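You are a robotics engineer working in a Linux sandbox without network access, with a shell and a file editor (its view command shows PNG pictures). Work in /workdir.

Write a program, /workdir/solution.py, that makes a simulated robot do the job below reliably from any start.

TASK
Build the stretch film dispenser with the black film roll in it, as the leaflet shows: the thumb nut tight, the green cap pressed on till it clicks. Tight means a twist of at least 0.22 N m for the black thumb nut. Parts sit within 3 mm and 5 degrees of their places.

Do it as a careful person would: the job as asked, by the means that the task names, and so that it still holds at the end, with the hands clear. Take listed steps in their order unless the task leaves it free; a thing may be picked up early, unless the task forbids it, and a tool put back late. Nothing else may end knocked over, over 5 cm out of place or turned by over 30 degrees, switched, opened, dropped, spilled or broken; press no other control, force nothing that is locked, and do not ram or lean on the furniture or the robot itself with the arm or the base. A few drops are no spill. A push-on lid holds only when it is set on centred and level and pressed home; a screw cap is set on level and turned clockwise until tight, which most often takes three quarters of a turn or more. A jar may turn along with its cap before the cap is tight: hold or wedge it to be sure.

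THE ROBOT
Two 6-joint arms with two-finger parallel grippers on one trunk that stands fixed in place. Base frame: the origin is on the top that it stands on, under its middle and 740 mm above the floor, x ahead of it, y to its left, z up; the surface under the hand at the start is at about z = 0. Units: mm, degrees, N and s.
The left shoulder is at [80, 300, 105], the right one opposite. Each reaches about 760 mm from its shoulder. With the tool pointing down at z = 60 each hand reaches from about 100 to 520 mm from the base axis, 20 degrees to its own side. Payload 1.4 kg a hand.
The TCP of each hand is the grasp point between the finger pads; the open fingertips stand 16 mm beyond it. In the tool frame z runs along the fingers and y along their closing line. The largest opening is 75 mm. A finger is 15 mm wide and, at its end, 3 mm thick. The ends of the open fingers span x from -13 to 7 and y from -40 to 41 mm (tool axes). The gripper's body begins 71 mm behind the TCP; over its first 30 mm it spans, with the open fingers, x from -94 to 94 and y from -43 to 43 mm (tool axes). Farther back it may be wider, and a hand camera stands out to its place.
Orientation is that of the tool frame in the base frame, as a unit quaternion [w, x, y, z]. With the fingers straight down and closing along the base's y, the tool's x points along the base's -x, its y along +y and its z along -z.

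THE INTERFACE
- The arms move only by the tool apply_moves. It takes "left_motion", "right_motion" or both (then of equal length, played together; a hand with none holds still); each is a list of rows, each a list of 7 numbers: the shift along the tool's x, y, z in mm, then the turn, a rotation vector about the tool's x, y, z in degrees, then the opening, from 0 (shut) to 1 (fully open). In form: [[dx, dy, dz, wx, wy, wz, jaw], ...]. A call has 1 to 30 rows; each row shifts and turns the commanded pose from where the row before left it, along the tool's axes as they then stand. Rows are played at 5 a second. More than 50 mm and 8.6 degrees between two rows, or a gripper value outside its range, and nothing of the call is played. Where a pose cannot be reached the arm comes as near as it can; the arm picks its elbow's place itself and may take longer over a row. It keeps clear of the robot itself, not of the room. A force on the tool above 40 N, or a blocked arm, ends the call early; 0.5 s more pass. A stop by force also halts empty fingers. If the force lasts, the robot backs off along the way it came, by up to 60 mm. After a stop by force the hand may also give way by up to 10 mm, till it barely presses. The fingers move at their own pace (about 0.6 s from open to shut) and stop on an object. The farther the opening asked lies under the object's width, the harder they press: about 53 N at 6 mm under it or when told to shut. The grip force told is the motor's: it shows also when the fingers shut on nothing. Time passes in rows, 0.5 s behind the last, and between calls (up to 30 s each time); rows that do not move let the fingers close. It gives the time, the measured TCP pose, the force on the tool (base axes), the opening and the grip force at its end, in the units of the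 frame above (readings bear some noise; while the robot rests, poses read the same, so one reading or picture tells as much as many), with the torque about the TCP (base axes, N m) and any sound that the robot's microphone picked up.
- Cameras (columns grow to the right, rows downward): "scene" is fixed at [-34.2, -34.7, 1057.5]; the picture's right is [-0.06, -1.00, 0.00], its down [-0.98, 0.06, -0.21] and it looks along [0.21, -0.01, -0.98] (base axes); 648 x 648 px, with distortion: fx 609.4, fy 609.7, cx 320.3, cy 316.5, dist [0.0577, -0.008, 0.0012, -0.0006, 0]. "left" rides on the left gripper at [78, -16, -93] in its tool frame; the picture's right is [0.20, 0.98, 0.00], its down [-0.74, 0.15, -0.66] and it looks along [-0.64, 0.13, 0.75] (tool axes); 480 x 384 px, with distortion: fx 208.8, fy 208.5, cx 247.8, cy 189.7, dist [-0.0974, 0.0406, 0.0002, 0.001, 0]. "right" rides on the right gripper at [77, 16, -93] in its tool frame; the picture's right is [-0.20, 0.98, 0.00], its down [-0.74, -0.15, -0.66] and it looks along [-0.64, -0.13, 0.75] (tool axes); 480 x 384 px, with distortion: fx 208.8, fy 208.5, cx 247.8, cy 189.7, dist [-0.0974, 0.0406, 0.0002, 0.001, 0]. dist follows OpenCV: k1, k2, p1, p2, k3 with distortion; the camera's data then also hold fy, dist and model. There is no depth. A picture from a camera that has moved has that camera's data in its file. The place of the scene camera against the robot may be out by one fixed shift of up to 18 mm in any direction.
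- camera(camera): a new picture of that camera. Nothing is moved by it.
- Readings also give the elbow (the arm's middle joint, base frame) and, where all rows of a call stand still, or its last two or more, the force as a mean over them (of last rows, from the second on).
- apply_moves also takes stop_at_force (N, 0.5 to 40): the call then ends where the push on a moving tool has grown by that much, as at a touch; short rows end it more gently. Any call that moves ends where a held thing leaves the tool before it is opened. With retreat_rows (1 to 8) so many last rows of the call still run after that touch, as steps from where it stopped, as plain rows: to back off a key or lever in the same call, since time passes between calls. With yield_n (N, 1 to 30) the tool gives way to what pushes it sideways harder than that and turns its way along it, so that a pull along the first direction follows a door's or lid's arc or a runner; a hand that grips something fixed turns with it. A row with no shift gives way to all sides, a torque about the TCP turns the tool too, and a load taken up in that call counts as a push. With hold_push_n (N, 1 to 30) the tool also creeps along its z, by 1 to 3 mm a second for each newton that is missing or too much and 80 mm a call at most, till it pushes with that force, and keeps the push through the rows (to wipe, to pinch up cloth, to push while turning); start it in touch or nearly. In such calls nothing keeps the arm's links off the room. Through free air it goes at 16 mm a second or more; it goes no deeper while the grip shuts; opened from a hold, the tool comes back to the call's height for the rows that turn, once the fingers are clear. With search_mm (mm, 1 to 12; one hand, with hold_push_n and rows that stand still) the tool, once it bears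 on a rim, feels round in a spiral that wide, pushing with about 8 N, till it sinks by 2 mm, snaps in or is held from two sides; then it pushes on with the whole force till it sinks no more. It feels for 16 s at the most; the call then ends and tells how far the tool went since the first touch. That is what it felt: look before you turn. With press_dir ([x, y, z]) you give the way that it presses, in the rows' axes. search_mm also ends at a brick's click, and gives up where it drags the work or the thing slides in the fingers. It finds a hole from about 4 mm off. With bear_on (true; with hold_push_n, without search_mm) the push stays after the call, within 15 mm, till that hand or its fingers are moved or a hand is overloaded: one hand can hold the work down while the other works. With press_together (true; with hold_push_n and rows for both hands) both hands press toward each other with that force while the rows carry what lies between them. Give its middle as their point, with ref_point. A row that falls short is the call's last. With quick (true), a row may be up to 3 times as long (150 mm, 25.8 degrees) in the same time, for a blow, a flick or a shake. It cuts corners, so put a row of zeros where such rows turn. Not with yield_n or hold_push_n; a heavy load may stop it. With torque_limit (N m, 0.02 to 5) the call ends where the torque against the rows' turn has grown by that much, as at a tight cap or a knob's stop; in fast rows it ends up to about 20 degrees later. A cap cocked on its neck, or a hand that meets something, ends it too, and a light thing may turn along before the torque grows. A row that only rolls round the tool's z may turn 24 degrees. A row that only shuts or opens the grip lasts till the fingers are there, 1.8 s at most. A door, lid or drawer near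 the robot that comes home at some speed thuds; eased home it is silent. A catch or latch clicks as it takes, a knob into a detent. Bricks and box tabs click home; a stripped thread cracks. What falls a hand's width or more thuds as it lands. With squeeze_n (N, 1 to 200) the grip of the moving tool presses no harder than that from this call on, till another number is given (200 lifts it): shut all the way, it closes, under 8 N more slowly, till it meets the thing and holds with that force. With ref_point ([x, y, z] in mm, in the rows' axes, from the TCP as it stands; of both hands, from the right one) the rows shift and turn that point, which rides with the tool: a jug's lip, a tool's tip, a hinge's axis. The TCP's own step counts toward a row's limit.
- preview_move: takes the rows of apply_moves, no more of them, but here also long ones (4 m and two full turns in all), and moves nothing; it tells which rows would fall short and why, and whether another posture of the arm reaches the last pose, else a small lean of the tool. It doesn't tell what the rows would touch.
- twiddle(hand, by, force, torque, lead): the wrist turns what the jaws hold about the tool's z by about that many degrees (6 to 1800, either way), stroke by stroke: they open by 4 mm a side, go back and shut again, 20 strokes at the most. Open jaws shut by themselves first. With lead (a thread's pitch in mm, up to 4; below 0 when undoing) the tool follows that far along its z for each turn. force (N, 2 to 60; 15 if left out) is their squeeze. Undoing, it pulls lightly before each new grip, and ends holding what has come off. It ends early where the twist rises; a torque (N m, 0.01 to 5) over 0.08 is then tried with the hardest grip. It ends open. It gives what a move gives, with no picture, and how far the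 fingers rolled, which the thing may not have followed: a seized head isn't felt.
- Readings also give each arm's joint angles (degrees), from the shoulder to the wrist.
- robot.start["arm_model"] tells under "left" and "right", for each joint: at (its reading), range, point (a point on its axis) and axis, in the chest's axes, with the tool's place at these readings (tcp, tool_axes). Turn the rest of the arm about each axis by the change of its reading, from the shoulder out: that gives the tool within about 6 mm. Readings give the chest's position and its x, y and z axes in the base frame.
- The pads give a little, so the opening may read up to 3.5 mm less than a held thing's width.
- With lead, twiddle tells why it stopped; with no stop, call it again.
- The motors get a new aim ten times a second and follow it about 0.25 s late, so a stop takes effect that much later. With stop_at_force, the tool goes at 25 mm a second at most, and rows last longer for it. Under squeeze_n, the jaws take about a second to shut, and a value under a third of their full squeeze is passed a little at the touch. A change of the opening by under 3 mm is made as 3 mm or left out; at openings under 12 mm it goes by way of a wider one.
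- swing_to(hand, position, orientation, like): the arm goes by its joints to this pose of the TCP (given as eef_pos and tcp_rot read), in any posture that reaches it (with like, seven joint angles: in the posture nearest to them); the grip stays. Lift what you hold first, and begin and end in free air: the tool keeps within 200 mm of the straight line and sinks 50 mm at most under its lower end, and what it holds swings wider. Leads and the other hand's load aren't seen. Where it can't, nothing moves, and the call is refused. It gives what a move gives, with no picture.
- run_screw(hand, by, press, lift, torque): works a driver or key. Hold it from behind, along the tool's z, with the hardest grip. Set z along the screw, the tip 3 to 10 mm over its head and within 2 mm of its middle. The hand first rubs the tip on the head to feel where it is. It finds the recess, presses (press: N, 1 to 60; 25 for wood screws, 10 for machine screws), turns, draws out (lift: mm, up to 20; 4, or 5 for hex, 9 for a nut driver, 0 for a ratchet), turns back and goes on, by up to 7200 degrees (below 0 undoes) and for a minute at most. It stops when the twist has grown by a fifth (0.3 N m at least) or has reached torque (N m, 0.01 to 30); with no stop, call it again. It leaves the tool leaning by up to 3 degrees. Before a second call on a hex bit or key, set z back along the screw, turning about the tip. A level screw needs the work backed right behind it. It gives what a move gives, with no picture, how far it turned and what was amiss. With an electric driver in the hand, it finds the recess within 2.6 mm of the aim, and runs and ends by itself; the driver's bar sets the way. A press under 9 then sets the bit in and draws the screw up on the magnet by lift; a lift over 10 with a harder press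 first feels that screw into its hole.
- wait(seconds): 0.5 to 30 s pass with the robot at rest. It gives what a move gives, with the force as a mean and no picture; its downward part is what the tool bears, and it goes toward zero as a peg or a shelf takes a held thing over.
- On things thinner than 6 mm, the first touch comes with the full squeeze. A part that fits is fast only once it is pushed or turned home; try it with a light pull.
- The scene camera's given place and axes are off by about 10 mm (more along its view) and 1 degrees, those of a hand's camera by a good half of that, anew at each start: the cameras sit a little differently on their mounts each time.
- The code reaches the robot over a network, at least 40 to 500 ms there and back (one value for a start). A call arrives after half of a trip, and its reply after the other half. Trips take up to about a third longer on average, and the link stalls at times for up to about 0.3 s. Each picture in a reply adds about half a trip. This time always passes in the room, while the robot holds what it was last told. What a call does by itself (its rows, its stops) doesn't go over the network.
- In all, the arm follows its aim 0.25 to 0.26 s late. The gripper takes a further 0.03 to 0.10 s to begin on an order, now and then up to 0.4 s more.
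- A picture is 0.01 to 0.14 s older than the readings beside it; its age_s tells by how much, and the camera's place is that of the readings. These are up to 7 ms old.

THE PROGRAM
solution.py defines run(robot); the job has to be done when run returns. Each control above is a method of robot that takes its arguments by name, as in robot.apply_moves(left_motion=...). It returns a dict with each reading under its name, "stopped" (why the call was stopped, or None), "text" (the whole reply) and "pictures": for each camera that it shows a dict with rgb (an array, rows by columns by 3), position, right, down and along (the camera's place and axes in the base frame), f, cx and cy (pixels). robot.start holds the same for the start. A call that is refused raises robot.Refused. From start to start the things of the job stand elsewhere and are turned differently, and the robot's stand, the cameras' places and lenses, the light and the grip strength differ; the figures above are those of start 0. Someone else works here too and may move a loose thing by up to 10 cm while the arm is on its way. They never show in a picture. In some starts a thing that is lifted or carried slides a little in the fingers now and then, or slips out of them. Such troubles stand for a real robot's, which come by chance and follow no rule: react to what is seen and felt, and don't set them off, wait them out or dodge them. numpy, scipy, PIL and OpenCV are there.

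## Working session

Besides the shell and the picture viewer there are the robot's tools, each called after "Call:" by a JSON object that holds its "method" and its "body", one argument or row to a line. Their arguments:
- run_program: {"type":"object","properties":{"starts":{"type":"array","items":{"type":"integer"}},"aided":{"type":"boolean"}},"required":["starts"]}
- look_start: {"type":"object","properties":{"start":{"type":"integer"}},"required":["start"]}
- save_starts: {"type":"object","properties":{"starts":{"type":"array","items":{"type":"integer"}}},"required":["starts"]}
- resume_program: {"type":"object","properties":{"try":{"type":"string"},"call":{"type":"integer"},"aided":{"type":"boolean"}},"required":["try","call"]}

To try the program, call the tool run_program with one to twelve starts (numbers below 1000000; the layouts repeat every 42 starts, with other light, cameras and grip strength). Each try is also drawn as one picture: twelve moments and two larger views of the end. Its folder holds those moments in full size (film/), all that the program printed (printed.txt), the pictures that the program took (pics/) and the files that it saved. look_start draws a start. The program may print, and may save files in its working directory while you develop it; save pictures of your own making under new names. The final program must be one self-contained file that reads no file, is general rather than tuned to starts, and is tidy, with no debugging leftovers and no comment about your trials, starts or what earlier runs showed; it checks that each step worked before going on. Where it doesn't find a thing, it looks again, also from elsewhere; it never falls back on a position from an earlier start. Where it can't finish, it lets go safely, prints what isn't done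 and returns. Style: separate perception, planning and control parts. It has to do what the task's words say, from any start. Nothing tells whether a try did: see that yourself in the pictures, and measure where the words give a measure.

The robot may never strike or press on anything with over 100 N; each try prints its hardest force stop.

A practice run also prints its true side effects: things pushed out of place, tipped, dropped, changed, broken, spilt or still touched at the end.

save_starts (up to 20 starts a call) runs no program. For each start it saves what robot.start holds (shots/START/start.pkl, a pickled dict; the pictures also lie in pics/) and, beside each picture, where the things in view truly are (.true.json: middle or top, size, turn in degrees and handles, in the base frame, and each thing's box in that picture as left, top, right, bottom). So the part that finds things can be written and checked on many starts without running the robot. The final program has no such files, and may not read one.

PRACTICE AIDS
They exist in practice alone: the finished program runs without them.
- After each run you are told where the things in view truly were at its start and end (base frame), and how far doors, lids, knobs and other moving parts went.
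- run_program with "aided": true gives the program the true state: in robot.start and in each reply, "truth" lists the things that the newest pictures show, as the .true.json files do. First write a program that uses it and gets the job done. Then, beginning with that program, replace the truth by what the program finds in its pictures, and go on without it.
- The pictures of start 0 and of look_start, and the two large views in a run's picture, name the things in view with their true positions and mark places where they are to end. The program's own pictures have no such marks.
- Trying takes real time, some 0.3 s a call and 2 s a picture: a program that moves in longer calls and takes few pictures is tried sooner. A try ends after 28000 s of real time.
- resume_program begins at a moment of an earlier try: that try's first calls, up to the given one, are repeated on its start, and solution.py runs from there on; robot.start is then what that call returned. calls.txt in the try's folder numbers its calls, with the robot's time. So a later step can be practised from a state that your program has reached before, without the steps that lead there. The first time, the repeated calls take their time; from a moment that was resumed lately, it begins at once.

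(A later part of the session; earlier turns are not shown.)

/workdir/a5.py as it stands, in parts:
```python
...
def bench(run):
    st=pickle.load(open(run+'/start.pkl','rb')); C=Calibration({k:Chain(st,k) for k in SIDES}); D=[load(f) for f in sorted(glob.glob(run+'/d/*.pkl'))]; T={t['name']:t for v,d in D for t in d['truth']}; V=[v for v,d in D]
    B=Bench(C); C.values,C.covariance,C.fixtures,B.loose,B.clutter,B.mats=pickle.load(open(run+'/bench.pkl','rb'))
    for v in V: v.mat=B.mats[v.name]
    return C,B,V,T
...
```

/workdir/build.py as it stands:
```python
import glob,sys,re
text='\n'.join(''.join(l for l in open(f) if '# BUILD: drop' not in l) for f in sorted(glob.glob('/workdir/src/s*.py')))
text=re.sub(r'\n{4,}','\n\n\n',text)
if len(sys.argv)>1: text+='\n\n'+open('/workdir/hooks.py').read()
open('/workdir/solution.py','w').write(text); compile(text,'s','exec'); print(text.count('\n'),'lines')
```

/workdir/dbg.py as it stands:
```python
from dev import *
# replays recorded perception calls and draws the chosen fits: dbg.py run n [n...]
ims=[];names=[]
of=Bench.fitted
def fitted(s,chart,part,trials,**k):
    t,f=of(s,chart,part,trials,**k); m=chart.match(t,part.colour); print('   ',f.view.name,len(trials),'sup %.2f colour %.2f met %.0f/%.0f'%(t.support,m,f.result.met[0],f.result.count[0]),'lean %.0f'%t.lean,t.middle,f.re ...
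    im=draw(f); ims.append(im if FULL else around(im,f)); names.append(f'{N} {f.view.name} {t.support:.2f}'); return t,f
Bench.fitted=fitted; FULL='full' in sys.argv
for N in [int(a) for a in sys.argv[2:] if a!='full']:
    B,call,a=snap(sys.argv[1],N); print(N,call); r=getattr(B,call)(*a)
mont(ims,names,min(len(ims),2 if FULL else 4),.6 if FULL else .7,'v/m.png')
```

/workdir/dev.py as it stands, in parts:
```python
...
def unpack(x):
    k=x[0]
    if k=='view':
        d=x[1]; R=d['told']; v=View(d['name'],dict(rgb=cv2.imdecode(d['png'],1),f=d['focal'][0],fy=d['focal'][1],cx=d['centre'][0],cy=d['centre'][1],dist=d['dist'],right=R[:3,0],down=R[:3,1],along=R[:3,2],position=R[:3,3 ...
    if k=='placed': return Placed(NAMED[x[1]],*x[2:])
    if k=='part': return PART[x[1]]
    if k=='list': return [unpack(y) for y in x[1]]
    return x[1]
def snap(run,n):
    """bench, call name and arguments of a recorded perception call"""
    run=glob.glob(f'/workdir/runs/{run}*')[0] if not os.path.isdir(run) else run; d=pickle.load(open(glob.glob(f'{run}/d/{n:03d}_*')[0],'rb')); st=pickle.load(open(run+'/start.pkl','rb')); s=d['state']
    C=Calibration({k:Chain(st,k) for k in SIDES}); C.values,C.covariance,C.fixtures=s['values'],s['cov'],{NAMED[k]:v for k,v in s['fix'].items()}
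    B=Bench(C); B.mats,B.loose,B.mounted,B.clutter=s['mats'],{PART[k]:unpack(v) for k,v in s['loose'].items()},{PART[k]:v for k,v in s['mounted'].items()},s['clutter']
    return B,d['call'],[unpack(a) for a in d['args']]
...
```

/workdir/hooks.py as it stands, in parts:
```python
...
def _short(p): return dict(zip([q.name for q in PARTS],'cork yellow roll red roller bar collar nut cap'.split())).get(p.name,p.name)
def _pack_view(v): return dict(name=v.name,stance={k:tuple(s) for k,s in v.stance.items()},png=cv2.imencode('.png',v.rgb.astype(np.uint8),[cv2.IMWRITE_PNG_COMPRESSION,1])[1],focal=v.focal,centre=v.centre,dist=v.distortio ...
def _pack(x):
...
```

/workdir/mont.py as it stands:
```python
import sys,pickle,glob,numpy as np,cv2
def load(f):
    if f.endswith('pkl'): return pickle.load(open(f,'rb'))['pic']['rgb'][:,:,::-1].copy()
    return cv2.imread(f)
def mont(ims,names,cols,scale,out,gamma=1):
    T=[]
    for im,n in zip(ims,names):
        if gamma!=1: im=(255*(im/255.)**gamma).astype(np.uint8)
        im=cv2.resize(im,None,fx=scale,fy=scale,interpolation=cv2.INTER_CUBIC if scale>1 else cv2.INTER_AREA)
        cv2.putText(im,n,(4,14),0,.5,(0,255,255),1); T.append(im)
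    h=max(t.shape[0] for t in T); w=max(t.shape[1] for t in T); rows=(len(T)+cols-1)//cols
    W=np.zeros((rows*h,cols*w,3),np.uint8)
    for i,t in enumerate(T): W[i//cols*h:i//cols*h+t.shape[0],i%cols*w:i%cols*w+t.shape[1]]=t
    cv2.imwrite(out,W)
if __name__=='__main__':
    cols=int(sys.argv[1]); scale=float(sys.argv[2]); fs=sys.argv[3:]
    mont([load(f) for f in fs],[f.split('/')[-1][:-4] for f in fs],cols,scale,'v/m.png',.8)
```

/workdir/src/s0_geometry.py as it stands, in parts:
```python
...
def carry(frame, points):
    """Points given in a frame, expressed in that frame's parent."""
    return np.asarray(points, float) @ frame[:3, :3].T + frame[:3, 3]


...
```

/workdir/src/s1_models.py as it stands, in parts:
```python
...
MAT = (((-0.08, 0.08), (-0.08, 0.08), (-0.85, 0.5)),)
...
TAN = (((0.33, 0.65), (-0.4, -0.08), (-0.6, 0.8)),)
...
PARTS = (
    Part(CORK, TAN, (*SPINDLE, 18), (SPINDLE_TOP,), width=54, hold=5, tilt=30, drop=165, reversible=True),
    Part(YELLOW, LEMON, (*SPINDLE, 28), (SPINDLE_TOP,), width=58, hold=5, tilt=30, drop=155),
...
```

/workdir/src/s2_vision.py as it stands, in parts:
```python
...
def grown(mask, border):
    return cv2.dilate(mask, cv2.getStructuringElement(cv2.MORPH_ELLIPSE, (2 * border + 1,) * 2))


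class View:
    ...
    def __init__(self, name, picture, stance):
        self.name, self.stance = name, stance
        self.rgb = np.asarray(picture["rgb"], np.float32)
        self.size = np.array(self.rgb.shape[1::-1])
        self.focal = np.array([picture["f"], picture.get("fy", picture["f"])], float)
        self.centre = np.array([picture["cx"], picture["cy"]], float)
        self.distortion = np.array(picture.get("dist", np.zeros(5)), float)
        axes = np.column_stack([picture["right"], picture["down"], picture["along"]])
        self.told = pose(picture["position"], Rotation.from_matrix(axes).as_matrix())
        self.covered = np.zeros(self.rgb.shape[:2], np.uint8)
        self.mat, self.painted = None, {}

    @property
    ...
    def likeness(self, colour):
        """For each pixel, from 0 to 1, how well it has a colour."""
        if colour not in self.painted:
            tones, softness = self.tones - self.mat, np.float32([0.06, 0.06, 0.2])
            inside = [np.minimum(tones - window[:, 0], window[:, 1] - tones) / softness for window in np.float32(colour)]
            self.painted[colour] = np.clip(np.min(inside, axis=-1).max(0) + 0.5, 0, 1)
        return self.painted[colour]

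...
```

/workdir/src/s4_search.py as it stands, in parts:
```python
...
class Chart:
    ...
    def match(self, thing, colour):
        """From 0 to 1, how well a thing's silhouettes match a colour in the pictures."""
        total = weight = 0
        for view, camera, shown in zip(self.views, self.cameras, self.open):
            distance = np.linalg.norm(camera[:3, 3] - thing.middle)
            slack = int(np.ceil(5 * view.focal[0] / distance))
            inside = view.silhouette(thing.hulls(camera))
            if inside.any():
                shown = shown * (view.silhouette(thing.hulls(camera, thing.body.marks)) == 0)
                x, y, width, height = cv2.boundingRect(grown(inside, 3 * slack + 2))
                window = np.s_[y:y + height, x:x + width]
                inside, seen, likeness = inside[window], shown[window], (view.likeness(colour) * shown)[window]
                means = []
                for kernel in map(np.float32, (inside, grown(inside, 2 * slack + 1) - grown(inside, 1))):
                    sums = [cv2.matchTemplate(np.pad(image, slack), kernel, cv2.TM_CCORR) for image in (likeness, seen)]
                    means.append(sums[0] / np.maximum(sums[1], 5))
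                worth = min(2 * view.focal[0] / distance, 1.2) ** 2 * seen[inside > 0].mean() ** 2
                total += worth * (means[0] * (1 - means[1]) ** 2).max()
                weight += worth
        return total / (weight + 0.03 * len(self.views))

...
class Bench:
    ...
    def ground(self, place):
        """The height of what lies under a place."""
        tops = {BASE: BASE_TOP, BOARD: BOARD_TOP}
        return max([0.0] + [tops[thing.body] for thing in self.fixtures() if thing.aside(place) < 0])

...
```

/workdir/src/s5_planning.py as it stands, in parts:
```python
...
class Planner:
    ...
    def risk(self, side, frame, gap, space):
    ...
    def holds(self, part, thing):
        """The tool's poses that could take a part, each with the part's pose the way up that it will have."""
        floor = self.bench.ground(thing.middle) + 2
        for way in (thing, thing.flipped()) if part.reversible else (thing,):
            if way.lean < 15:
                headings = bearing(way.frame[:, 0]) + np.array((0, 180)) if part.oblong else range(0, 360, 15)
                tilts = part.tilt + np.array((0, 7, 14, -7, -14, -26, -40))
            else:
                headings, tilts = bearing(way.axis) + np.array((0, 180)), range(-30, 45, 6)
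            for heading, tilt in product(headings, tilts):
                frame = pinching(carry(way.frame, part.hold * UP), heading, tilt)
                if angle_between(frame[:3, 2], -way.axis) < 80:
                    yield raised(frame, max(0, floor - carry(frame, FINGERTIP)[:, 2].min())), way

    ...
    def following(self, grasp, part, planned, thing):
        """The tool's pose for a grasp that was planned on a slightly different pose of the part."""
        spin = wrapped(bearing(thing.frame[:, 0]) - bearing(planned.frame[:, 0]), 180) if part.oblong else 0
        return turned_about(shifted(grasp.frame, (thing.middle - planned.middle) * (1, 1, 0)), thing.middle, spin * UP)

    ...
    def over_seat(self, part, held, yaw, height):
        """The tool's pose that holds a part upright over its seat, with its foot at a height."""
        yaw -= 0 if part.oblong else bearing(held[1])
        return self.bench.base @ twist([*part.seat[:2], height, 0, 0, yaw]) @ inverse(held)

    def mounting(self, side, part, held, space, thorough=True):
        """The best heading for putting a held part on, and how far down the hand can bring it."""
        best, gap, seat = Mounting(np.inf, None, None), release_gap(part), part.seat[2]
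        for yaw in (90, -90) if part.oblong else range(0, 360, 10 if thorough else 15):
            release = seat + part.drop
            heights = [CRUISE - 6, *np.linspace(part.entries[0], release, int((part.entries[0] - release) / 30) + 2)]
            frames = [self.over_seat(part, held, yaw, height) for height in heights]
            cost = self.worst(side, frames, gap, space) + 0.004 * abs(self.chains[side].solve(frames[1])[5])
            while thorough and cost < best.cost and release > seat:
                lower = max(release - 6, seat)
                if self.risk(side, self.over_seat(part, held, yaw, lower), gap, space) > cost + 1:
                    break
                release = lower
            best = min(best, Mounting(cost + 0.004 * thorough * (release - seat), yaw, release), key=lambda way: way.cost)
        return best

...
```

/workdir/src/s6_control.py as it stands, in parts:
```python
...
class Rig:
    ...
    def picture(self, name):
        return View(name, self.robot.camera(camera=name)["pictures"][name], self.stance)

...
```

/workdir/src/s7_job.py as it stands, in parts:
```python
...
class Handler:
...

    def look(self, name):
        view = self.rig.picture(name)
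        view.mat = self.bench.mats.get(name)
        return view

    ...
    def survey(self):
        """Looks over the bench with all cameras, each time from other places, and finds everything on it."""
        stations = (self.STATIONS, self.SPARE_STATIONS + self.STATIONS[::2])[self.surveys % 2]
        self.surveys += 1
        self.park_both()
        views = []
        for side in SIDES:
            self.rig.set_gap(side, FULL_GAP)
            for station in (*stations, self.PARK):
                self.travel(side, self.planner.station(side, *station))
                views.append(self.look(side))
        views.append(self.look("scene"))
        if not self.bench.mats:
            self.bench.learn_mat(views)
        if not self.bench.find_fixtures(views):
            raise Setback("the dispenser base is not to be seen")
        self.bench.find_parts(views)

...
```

View /workdir/v/m.png

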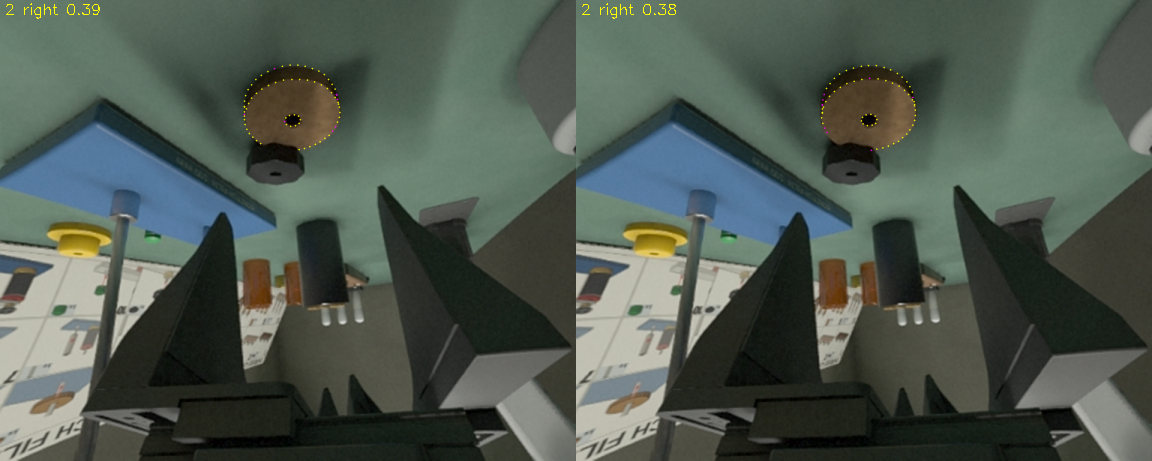

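```bash
cd /workdir && export OMP_NUM_THREADS=1 OPENBLAS_NUM_THREADS=1; cat > t.py <<'EOF'
from dev import *
B,call,(v,p,g,d)=snap('032',2); print(B.mats)
T=v.tones-v.mat
for name,(x,y) in dict(top=(225,100),topr=(268,100),mid=(245,85),side=(243,60),mat=(300,100),mat2=(180,60),mat3=(400,40),shadow=(190,100)).items(): print(name,T[y,x],v.rgb[y,x])
cv2.imwrite('v/m.png',np.hstack([v.rgb[:200,100:400,::-1]*1.5]+[np.dstack([255*v.likeness(c)[:200,100:400]]*3) for c in (TAN,MAT)]))
EOF
python3 t.py
```

```text
{'left': array([-0.23, -0.2 ,  4.63], dtype=float32), 'right': array([-0.25, -0.18,  4.7 ], dtype=float32), 'scene': array([-0.25, -0.17,  4.74], dtype=float32)}
top [ 0.53 -0.26 -0.87] [52. 37. 21.]
topr [ 0.52 -0.25 -0.4 ] [89. 66. 40.]
mid [ 0.53 -0.3  -0.99] [46. 33. 17.]
side [ 0.43 -0.3  -1.63] [18. 14.  6.]
mat [-0.02 -0.02 -0.48] [44. 60. 47.]
mat2 [ 0.01 -0.01 -0.66] [39. 51. 41.]
mat3 [-0.02 -0.01 -0.16] [64. 87. 70.]
shadow [-0.01 -0.   -0.81] [29. 40. 33.][ WARN:0@0.402] global loadsave.cpp:1063 imwrite_ Unsupported depth image for selected encoder is fallbacked to CV_8U.
```

View /workdir/v/m.png

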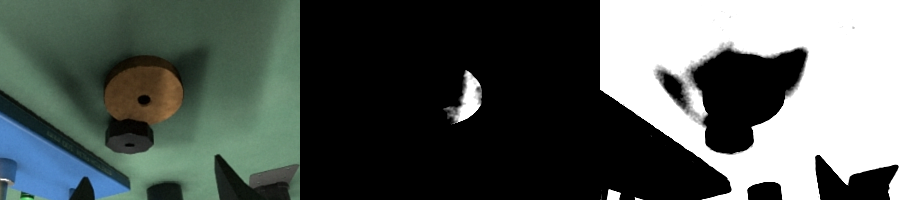

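```bash
cd /workdir && export OMP_NUM_THREADS=1 OPENBLAS_NUM_THREADS=1; python3 - <<'EOF'
s=open('src/s2_vision.py').read()
s=s.replace('''        self.mat, self.painted = None, {}
''','''        self.mat, self.shade, self.painted = None, 0.0, {}
''')
s=s.replace('''        """For each pixel, from 0 to 1, how well it has a colour."""
        if colour not in self.painted:
            tones, softness = self.tones - self.mat, np.float32([0.06, 0.06, 0.2])
            inside = [np.minimum(tones - window[:, 0], window[:, 1] - tones) / softness for window in np.float32(colour)]
            self.painted[colour] = np.clip(np.min(inside, axis=-1).max(0) + 0.5, 0, 1)
''','''        """For each pixel, from 0 to 1, how well it has a colour, which the hand's shade may have darkened."""
        if colour not in self.painted:
            tones, softness = self.tones - self.mat, np.float32([0.06, 0.06, 0.2])
            windows = np.float32(np.subtract(colour, ((0, 0), (0, 0), (self.shade, 0))))
            inside = [np.minimum(tones - window[:, 0], window[:, 1] - tones) / softness for window in windows]
            likeness = np.clip(np.min(inside, axis=-1).max(0) + 0.5, 0, 1)
            self.painted[colour] = likeness * (1 - self.likeness(MAT)) if self.shade and colour != MAT else likeness
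''')
open('src/s2_vision.py','w').write(s)
s=open('src/s7_job.py').read()
s=s.replace('''    def look(self, name):
        view = self.rig.picture(name)
        view.mat = self.bench.mats.get(name)
''','''    def look(self, name, shade=1.2):
        view = self.rig.picture(name)
        view.mat, view.shade = self.bench.mats.get(name), shade
''')
s=s.replace('''views.append(self.look(side))
        views.append(self.look("scene"))''','''views.append(self.look(side, shade=0))
        views.append(self.look("scene", shade=0))''')
open('src/s7_job.py','w').write(s)
s=open('hooks.py').read()
s=s.replace("mat=v.mat,","mat=v.mat,shade=v.shade,")
s+='''Builder.ATTEMPTS=2
'''
open('hooks.py','w').write(s)
s=open('dev.py').read()
s=s.replace("v.mat=d['mat'];","v.mat=d['mat']; v.shade=d.get('shade',1.2);")
open('dev.py','w').write(s)
EOF
python3 dbg.py 032 2; python3 build.py dev
```

```text
2 examine
    right 1 sup 0.89 colour 0.87 met 58/64 lean 0 [164.18 -17.95   8.98] [] []
2134 lines
```

Call:
{"method": "run_program", "body": {
  "starts": [0],
  "aided": true
}}

```text
start 0: the program ran to its end; ended at 317 s after 168 calls; force stops 0; side effects: none; picture: runs/033_start0/film.png
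truly, at the start (base frame, mm): cork brake disc middle [169.0, -22.0, 5.0], turned 90.0 degrees; yellow core plug middle [457.0, 14.0, 14.0], turned 161.0 degrees; black film roll middle [224.0, 171.0, 53.0], turned 63.0 degrees; red core plug middle [495.0, -272.0, 18.0], turned -116.0 degrees; white guide roller middle [388.0, -245.0, 69.0], turned -90.0 degrees; bridge bar middle [334.0, -193.0, 23.0], turned -91.0 degrees; brass collar middle [68.0, -56.0, 6.0], turned 101.0 degrees; black thumb nut middle [195.0, 4.0, 11.0], turned -48.0 degrees; green end cap middle [389.0, 57.0, 9.0], turned 179.0 degrees; amber shade middle [395.0, 290.0, 43.0], turned 90.0 degrees; amber shade middle [445.0, 370.0, 43.0], turned 90.0 degrees; amber shade middle [345.0, 370.0, 43.0], turned 90.0 degrees; silver knob middle [280.0, 300.0, 9.0], turned 90.0 degrees; silver knob middle [260.0, 370.0, 9.0], turned 90.0 degrees; brass sleeve middle [435.0, 485.0, 15.0], turned 90.0 degrees; brass sleeve middle [435.0, 570.0, 15.0], turned 90.0 degrees
truly, at the end (base frame, mm): cork brake disc middle [305.0, 57.0, 23.0], turned 89.0 degrees; yellow core plug middle [305.0, 57.0, 42.0], turned 121.0 degrees; black film roll middle [224.0, 171.0, 53.0], turned 63.0 degrees; red core plug middle [495.0, -272.0, 18.0], turned -116.0 degrees; white guide roller middle [388.0, -245.0, 69.0], turned -90.0 degrees; bridge bar middle [334.0, -193.0, 23.0], turned -91.0 degrees; brass collar middle [68.0, -56.0, 6.0], turned 101.0 degrees; black thumb nut middle [190.0, -1.0, 10.0], turned -46.0 degrees; green end cap middle [389.0, 57.0, 9.0], turned 179.0 degrees; amber shade middle [345.0, 370.0, 43.0], turned 90.0 degrees; silver knob middle [260.0, 370.0, 9.0], turned 90.0 degrees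; amber shade middle [395.0, 290.0, 43.0], turned 90.0 degrees; silver knob middle [280.0, 300.0, 9.0], turned 90.0 degrees; amber shade middle [445.0, 370.0, 43.0], turned 90.0 degrees; brass sleeve middle [435.0, 485.0, 15.0], turned 90.0 degrees; table lamp base middle [310.0, 570.0, 41.0], turned -90.0 degrees
Setback: the black film roll is not where it was
Setback: the black film roll is not where it was
Not done: black film roll, red core plug, white guide roller, bridge bar, brass collar, black thumb nut, green end cap
real 201 cpu 72 robot 317
```

```bash
cd /workdir && export OMP_NUM_THREADS=1 OPENBLAS_NUM_THREADS=1; cut -c1-200 runs/033_start0/log.txt | sed 's/byaw.*\] / /'
```

```text
  25    42   #0 find_fixtures True [303.3  16.5] -0 9.8s
  25    42   #1 find_parts roll[222. 174.]68 roller[ 387. -246.]79 red[ 498. -273.]78 yellow[450.  15.]86 nut[195.   6.]80 cork[165. -21.]74 bar[ 333. -195.]79 cap[390.  60.]72 collar[ 63. -54.]56 6.2
  25    42 recover  16s
  25    42 plan_fetch cork right cost 0.1 tilt 30 head 75 gap 72  1s
  29    67   #2 examine cork moved [-2.5  0.9  1.8] lean 0 sup 0.88 rel [-140.9  -36.4] truth [-136.  -37.] z0.0 tilt0  0.3s
  29    67 plan_fetch cork right cost 0.2 tilt 30 head 60 gap 72  1s
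  31    70   #3 examine cork moved [-0.4  0.5  0.6] lean 0 sup 0.86 rel [-141.2  -35.9] truth [-136.  -37.] z0.0 tilt0  0.2s
  36    74   #4 examine cork moved [ 0.3 -1.2  1.1] lean 0 sup 0.59 rel [-140.9  -37.1] truth [-136.  -37.] z0.0 tilt0  2.9s
  41    82     force right [-0.7, -8.5, 17.5]
  41    82 reach_for at [-0.8  1.1  8.3] 5s
  46    91 take gap 52.7 5s
  50    98   #5 follow_base left True [ 0.8 -0.5 -0.2] 0.1s
  50    98 bring_over Mounting(cost=np.float64(0.4465538999335746), yaw=150, release=123) ['right', 'left'] 0s
  52    98   #6 measure cork moved [ 2.8 -2.7  2.5] in base [  2.2  39.6 221.9] axis [ 0.3 -0.1] sup 0.70 truth [ 2. 39.] z221.0 tilt0  0.4s
  55   102 lower to 202.0 in base [ -0.   44.5 200. ] axis [-0.1  0. ] 0s
  57   102   #7 measure cork moved [ 1.6 -1.3  0.9] in base [  1.4  43.3 200.9] axis [-0.5  0.3] sup 0.68 truth [ 1. 43.] z199.0 tilt1  0.5s
  58   104 align (0, 0) off [-0.1  0.2  0.8] 1s
  60   107 thread foot 185.6 1s
  63   112 lower to 123 in base [ -0.5  43.3 121.5] axis [0.5 0.8] 0s
  64   113     >> ['right_motion'] ['heard: thud']
  68   116   #8 measure cork moved [-0.  -0.7  0.7] in base [-0.2 42.3 18.7] axis [-0.1 -0. ] sup 0.81 truth [ 0. 42.] z18.0 tilt0  0.5s
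  68   116 attempt =========== cork True 23s
  68   116 plan_fetch yellow left cost 0.7 tilt 30 head 30 gap 75  1s
  74   130   #9 examine yellow moved [6.4 4.3 0.9] lean 0 sup 0.90 rel [152.1   3.5] truth [152.  -1.] z0.0 tilt0  0.2s
  74   130 plan_fetch yellow left cost 1.1 tilt 23 head 0 gap 75  1s
  78   138   #10 examine yellow moved [-0.6 -0.5  0.2] lean 0 sup 0.94 rel [151.5   2.8] truth [152.  -1.] z0.0 tilt0  0.2s
  83   143   #11 examine yellow moved [-0.  -0.8 -0.4] lean 0 sup 0.87 rel [151.4   1.7] truth [152.  -1.] z0.0 tilt0  0.2s
  88   148 reach_for at [0.4 0.3 7.6] 2s
  93   157 take gap 55.4 2s
 101   168   #12 follow_base right True [ 1.1 -0.1 -0.3] 0.1s
 101   168 bring_over Mounting(cost=np.float64(0.4256002804616299), yaw=50, release=123) ['left', 'right'] 0s
 103   168   #13 measure yellow moved [ 0.4 -0.2 -0. ] in base [ -3.5  44.9 217.3] axis [ 0.1 -0.7] sup 0.73 truth [-3. 44.] z214.0 tilt1  0.5s
 106   172 lower to 202.0 in base [  1.8  43.3 199.1] axis [-0.1 -0.1] 0s
 108   172   #14 measure yellow moved [-0.7 -0.5 -0.4] in base [  1.   42.6 198.7] axis [-0.1 -0. ] sup 0.74 truth [ 1. 42.] z197.0 tilt0  0.6s
 111   176 align (0, 0) off [ 0.1 -0.3 -0.9] 1s
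 113   178 thread foot 186.8 1s
 117   184 lower to 123 in base [  0.3  42.5 123.3] axis [-0.1  0.2] 0s
 122   188   #15 measure yellow moved [ 0.2 -0.1  1. ] in base [ 0.1 42.7 29. ] axis [-0.7 -0. ] sup 0.95 truth [ 0. 42.] z28.0 tilt0  0.4s
 122   188 attempt =========== yellow True 4s
 122   188 plan_fetch roll left cost 0.4 tilt 38 head 0 gap 74  0s
 128   199   #16 examine roll NONEtruth [-81. 156.] z0.0 tilt0  4.6s
 128   199 reach_for SETBACK the black film roll is not where it was
 128   199 take SETBACK the black film roll is not where it was
 163   269   #17 find_fixtures True [305.3  16.4] -0 19.2s
 163   269   #18 find_parts roll[219. 165.]37 roller[ 387. -243.]65 red[ 495. -273.]78 nut[189.   0.]76 bar[ 339. -195.]77 cap[390.  60.]74 collar[ 69. -54.]40 12.0s
 163   269 recover  32s
 163   269 plan_fetch roll left cost 0.4 tilt 38 head -15 gap 74  1s
 166   305   #19 examine roll NONEtruth [-81. 156.] z0.0 tilt0  7.0s
 166   305 reach_for SETBACK the black film roll is not where it was
 166   305 take SETBACK the black film roll is not where it was
 166   305 attempt =========== roll False 44s
```

```bash
cd /workdir && export OMP_NUM_THREADS=1 OPENBLAS_NUM_THREADS=1; python3 dbg.py 033 4 16 19 full
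```

```text
4 examine
    right 1 sup 0.59 colour 0.49 met 50/69 lean 0 [162.43 -20.71   8.5 ] [] []
    right 15 sup 0.62 colour 0.50 met 51/67 lean 1 [162.63 -20.4    8.68] [] []
16 examine
    left 1 sup 0.32 colour 0.11 met 97/110 lean 0 [224.73 174.66  54.87] [] []
    left 15 sup 0.41 colour 0.41 met 24/57 lean 95 [329.03 181.68  24.96] [] []
19 examine
    left 1 sup 0.43 colour 0.19 met 104/111 lean 0 [224.92 174.45  55.2 ] [] []
    left 15 sup 0.29 colour 0.23 met 32/87 lean 64 [318.95 166.04  31.67] [] []
```

View /workdir/v/m.png

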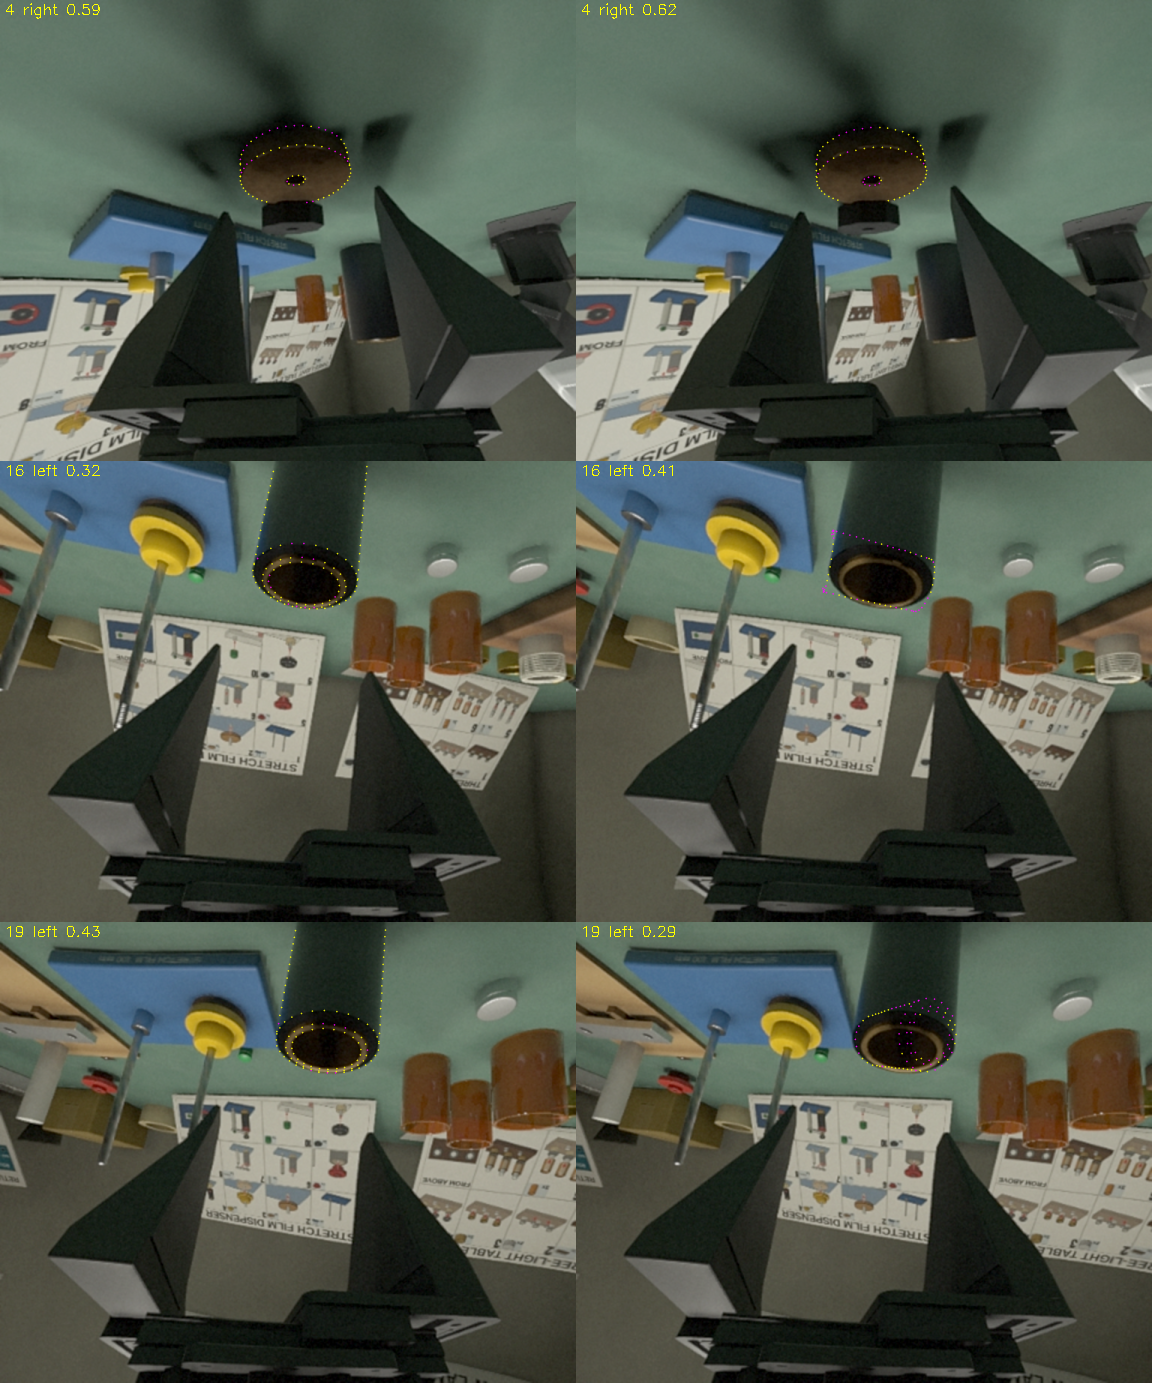

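```bash
cd /workdir && export OMP_NUM_THREADS=1 OPENBLAS_NUM_THREADS=1; cat > ed.py <<'EOF'
def ed(n,*pairs):
    import glob
    f=glob.glob(f'/workdir/src/s{n}_*.py')[0] if isinstance(n,int) else n; s=open(f).read()
    for a,b in zip(pairs[::2],pairs[1::2]):
        assert s.count(a)==1,(f,s.count(a),a); s=s.replace(a,b)
    open(f,'w').write(s)
EOF
python3 - <<'EOF'
from ed import ed
ed(2,'''            likeness = np.clip(np.min(inside, axis=-1).max(0) + 0.5, 0, 1)
            self.painted[colour] = likeness * (1 - self.likeness(MAT)) if self.shade and colour != MAT else likeness
''','''            self.painted[colour] = np.clip(np.min(inside, axis=-1).max(0) + 0.5, 0, 1)
''')
ed(4,'''                means = []
                for kernel in map(np.float32, (inside, grown(inside, 2 * slack + 1) - grown(inside, 1))):
                    sums = [cv2.matchTemplate(np.pad(image, slack), kernel, cv2.TM_CCORR) for image in (likeness, seen)]
                    means.append(sums[0] / np.maximum(sums[1], 5))
''','''                around, means = grown(inside, 2 * slack + 1) - grown(inside, 1), []
                for kernel, like in ((inside, likeness), (around, likeness * (1 - view.likeness(MAT)[window]))):
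                    sums = [cv2.matchTemplate(np.pad(image, slack), np.float32(kernel), cv2.TM_CCORR) for image in (like, seen)]
                    means.append(sums[0] / np.maximum(sums[1], 5))
''')
ed(5,'''        floor = self.bench.ground(thing.middle) + 2
''','''        floor = carry(thing.frame, thing.body.hull)[:, 2].min() + 2
''','''(thing.middle - planned.middle) * (1, 1, 0))''','''thing.middle - planned.middle)''',
'''                lower = max(release - 6, seat)
                if self.risk(side, self.over_seat(part, held, yaw, lower), gap, space) > cost + 1:
''','''                lower = max(release - 4, seat)
                if self.risk(side, self.over_seat(part, held, yaw, lower), gap, space) > cost + 1 + (lower - seat) / 40:
''')
ed(1,'hold=5, tilt=30, drop=165','hold=5, tilt=34, drop=165')
EOF
python3 dbg.py 033 4 16 19 full; python3 build.py dev
cat > lg <<'EOF'
#!/bin/bash
# lg run [from] : shortened log
cut -c1-210 $(ls -d runs/$1* | head -1)/log.txt | sed -e 's/byaw.*\] / /' -e 's/np.float64(\([0-9]*\.[0-9]\)[0-9]*)/\1/g' -e 's/  */ /g' -e 's/\[ /[/g' -e 's/ \]/]/g' | awk -v f=${2:-0} -v t=${3:-99999} '$1>=f && $1<=t || !($1+0>0)'
EOF
chmod +x lg
```

```text
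4 examine
    right 1 sup 0.59 colour 0.49 met 50/69 lean 0 [162.43 -20.71   8.5 ] [] []
    right 15 sup 0.62 colour 0.50 met 51/67 lean 1 [162.63 -20.4    8.68] [] []
16 examine
    left 1 sup 0.86 colour 0.85 met 97/110 lean 0 [224.73 174.66  54.87] [] []
19 examine
    left 1 sup 0.90 colour 0.86 met 104/111 lean 0 [224.92 174.45  55.2 ] [] []
2133 lines
```

Call:
{"method": "run_program", "body": {
  "starts": [0],
  "aided": true
}}

```text
start 0: the program ran to its end; ended at 512 s after 325 calls; force stops 0; side effects: none; picture: runs/034_start0/film.png
truly, at the start (base frame, mm): cork brake disc middle [169.0, -22.0, 5.0], turned 90.0 degrees; yellow core plug middle [457.0, 14.0, 14.0], turned 161.0 degrees; black film roll middle [224.0, 171.0, 53.0], turned 63.0 degrees; red core plug middle [495.0, -272.0, 18.0], turned -116.0 degrees; white guide roller middle [388.0, -245.0, 69.0], turned -90.0 degrees; bridge bar middle [334.0, -193.0, 23.0], turned -91.0 degrees; brass collar middle [68.0, -56.0, 6.0], turned 101.0 degrees; black thumb nut middle [195.0, 4.0, 11.0], turned -48.0 degrees; green end cap middle [389.0, 57.0, 9.0], turned 179.0 degrees; amber shade middle [395.0, 290.0, 43.0], turned 90.0 degrees; amber shade middle [445.0, 370.0, 43.0], turned 90.0 degrees; amber shade middle [345.0, 370.0, 43.0], turned 90.0 degrees; silver knob middle [280.0, 300.0, 9.0], turned 90.0 degrees; silver knob middle [260.0, 370.0, 9.0], turned 90.0 degrees; brass sleeve middle [435.0, 485.0, 15.0], turned 90.0 degrees; brass sleeve middle [435.0, 570.0, 15.0], turned 90.0 degrees
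truly, at the end (base frame, mm): cork brake disc middle [305.0, 58.0, 23.0], turned 75.0 degrees; yellow core plug middle [306.0, 58.0, 42.0], turned 121.0 degrees; black film roll middle [306.0, 58.0, 90.0], turned 23.0 degrees; red core plug middle [305.0, 58.0, 143.0], turned -12.0 degrees; white guide roller middle [388.0, -245.0, 69.0], turned -90.0 degrees; bridge bar middle [334.0, -193.0, 23.0], turned -91.0 degrees; brass collar middle [68.0, -56.0, 6.0], turned 101.0 degrees; black thumb nut middle [184.0, -6.0, 10.0], turned -49.0 degrees; green end cap middle [389.0, 57.0, 9.0], turned 179.0 degrees; amber shade middle [345.0, 370.0, 43.0], turned 90.0 degrees; silver knob middle [260.0, 370.0, 9.0], turned 90.0 degrees; silver knob middle [280.0, 300.0, 9.0], turned 90.0 degrees; amber shade middle [395.0, 290.0, 43.0], turned 90.0 degrees; amber shade middle [445.0, 370.0, 43.0], turned 90.0 degrees; table lamp base middle [310.0, 570.0, 41.0], turned -90.0 degrees; brass sleeve middle [435.0, 485.0, 15.0], turned 90.0 degrees
Setback: the white guide roller is not where it was
Setback: the white guide roller is not where it was
Not done: white guide roller, bridge bar, brass collar, black thumb nut, green end cap
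real 314 cpu 97 robot 512
```

```bash
cd /workdir && export OMP_NUM_THREADS=1 OPENBLAS_NUM_THREADS=1; ./lg 034 125 | grep -v plan_fetch; python3 dbg.py 034 $(grep "roller NONE" runs/034*/log.txt | sed 's/.*#\([0-9]*\).*/\1/') full
```

```text
 127 206 #16 measure yellow moved [0.6 0.3 0.8] in base [0.5 43.3 28.8] axis [-0.5 -0.2] sup 0.92 truth [0. 43.] z28.0 tilt0 0.4s
 127 206 attempt =========== yellow True 6s
 133 216 #17 examine roll moved [5.8 8.3 1.6] lean 0 sup 0.89 rel [-80.9 157.3] truth [-81. 156.] z0.0 tilt0 0.4s
 135 218 #18 examine roll moved [-0.6 -0.3 0.3] lean 0 sup 0.87 rel [-81.6 157.] truth [-81. 156.] z0.0 tilt0 0.3s
 143 226 #19 examine roll moved [-0.2 0.1 0.4] lean 0 sup 0.86 rel [-81.8 157.2] truth [-81. 156.] z0.0 tilt0 0.3s
 147 230 reach_for at [-0.4 -0.5 84.8] 2s
 152 239 take gap 55.1 2s
 157 246 #20 follow_base right True [0.1 -0.2 -0.1] 0.1s
 157 246 bring_over Mounting(cost=0.2, yaw=50, release=38) ['left', 'right'] 0s
 159 246 #21 measure roll moved [-4. 1.1 0.8] in base [-4.2 45. 216.7] axis [3.5 -2.1] sup 0.78 truth [-1. 42.] z214.0 tilt1 0.8s
 162 251 lower to 202.0 in base [0.3 43.1 198.8] axis [-0.1 -0.1] 0s
 164 251 #22 measure roll moved [0.5 1.2 0.1] in base [0.8 44.3 198.9] axis [0.5 -0.6] sup 0.80 truth [1. 43.] z194.0 tilt3 0.5s
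 171 258 align (0, 0) off [-0.2 -0. -0.9] 0s
 173 261 thread foot 184.8 1s
 180 271 lower to 62 in base [0.9 42.4 60.4] axis [-0.3 0.1] 0s
 182 271 #23 measure roll moved [2.8 -0.8 -2.2] in base [4.4 41.5 58.2] axis [-3.4 2.] sup 0.82 truth [1. 43.] z55.0 tilt4 0.8s
 188 276 #24 measure roll moved [-0.5 -0.6 0.2] in base [-0.7 42.4 59.7] axis [0.3 -0.5] sup 0.80 truth [-1. 42.] z59.0 tilt0 0.6s
 194 282 align (0, 0) off [0.4 0.1 0.1] 2s
 196 285 thread foot 49.5 2s
 198 287 lower to 38 in base [0.5 42.2 39.5] axis [0.1 0.] 0s
 203 291 #25 measure roll moved [1. -0.3 0.2] in base [0.9 42.7 38.2] axis [0.3 0.] sup 0.79 truth [1. 42.] z38.0 tilt0 0.7s
 203 291 attempt =========== roll True 6s
 208 304 #26 examine red moved [-5.9 3.8 -1.8] lean 0 sup 0.86 rel [183.5 -288.2] truth [190. -287.] z0.0 tilt0 0.4s
 210 306 #27 examine red moved [0.3 1.6 0.2] lean 0 sup 0.89 rel [183.8 -286.6] truth [190. -287.] z0.0 tilt0 0.4s
 216 312 #28 examine red moved [-0.2 -0.3 0.2] lean 1 sup 0.85 rel [183.5 -286.9] truth [190. -287.] z0.0 tilt0 0.3s
 218 314 reach_for at [0.1 0.4 24.4] 2s
 223 323 take gap 55.7 2s
 230 335 #29 follow_base left True [-0.6 -0.1 0.1] 0.1s
 230 335 bring_over Mounting(cost=0.0, yaw=150, release=125) ['right', 'left'] 0s
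 232 335 #30 measure red moved [2.1 0.2 0.] in base [1.5 41.1 217.3] axis [-1.6 0.4] sup 0.70 truth [1. 41.] z215.0 tilt1 0.7s
 235 339 lower to 202.0 in base [0. 47.5 197.2] axis [0.5 -0.3] 0s
 237 339 #31 measure red moved [-0.6 -0.2 0.7] in base [-0.9 47.4 197.9] axis [0.3 -0.7] sup 0.69 truth [0. 48.] z196.0 tilt1 0.5s
 241 342 #32 measure red moved [0.4 -0.5 -0.3] in base [0.4 42.4 199.3] axis [-0.2 0.5] sup 0.67 truth [1. 43.] z197.0 tilt1 0.6s
 248 349 align (0, 0) off [0.7 0.3 3.9] 1s
 250 351 thread foot 185.4 1s
 254 357 lower to 125 in base [-1.4 42. 127.9] axis [-0.1 0.1] 0s
 259 361 #33 measure red moved [-0.1 -0.1 0.7] in base [0. 42.9 125.7] axis [-0. 0.2] sup 0.85 truth [0. 43.] z125.0 tilt0 0.5s
 259 361 attempt =========== red True 5s
 265 373 #34 examine roller moved [-4. -0.8 -2.3] lean 0 sup 0.78 rel [77.5 -262.4] truth [83. -260.] z8.0 tilt0 0.4s
 267 375 #35 examine roller moved [1.1 0.2 -1.2] lean 0 sup 0.72 rel [78.6 -262.2] truth [83. -260.] z8.0 tilt0 4.6s
 271 384 #36 examine roller NONEtruth [83. -260.] z8.0 tilt0 5.5s
 271 384 reach_for SETBACK the white guide roller is not where it was
 271 384 take SETBACK the white guide roller is not where it was
 311 460 #37 find_fixtures True [305.1 15.9] -0 17.6s
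 311 460 #38 find_parts roller[384. -243.]65 nut[183. -6.]77 bar[339. -195.]77 cap[390. 60.]68 collar[69. -54.]41 6.0s
 311 460 recover 24s
 314 489 #39 examine roller moved [-0.5 -3.2 -4.] lean 2 sup 0.78 rel [78.4 -262.1] truth [83. -260.] z8.0 tilt0 3.3s
 316 494 #40 examine roller moved [0. 0.1 -0.3] lean 2 sup 0.74 rel [78.4 -262.] truth [83. -260.] z8.0 tilt0 2.7s
 321 502 #41 examine roller NONEtruth [83. -260.] z8.0 tilt0 3.2s
 321 502 reach_for SETBACK the white guide roller is not where it was
 321 502 take SETBACK the white guide roller is not where it was
 321 502 attempt =========== roller False 45s
36 examine
    right 1 sup 0.43 colour 0.26 met 55/77 lean 1 [ 384.38 -245.11   66.  ] [] []
    right 15 sup 0.42 colour 0.41 met 34/78 lean 90 [ 446.18 -228.44   14.35] [] []
41 examine
    right 1 sup 0.41 colour 0.21 met 64/78 lean 2 [ 383.89 -245.32   66.69] [] []
    right 15 sup 0.35 colour 0.28 met 35/78 lean 90 [ 446.81 -228.66   13.12] [] []
```

View /workdir/v/m.png

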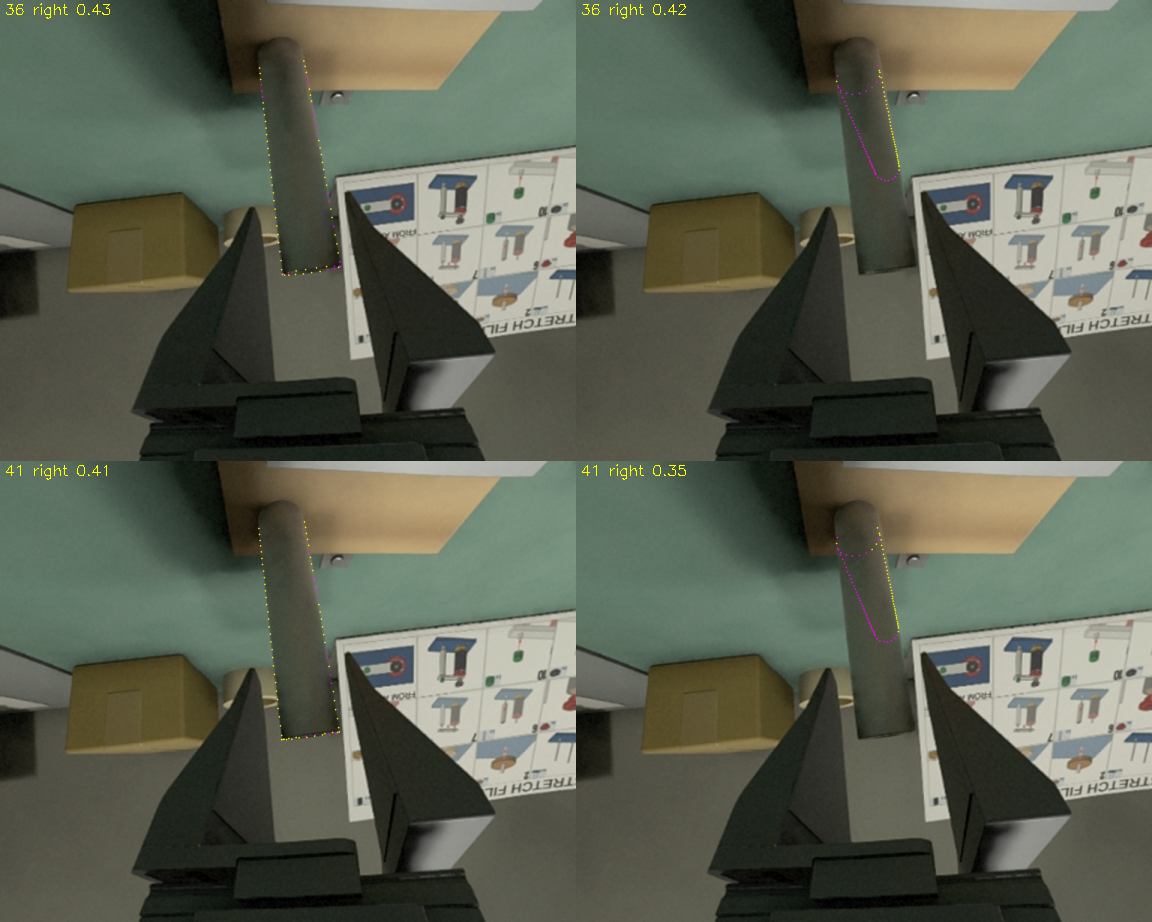

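```bash
cd /workdir && export OMP_NUM_THREADS=1 OPENBLAS_NUM_THREADS=1; python3 dbg.py 034 21 22 full
```

```text
21 measure
    left 1 sup 0.78 colour 0.87 met 86/123 lean 4 [305.42  58.48 269.58] [27.] [28.]
    right 1 sup 0.46 colour 0.48 met 18/40 lean 4 [305.36  59.02 269.1 ] [120.] [133.]
22 measure
    left 1 sup 0.80 colour 0.88 met 90/125 lean 1 [307.66  59.6  251.82] [25.] [26.]
    right 1 sup 0.50 colour 0.57 met 18/42 lean 1 [307.63  59.58 251.36] [116.] [126.]
```

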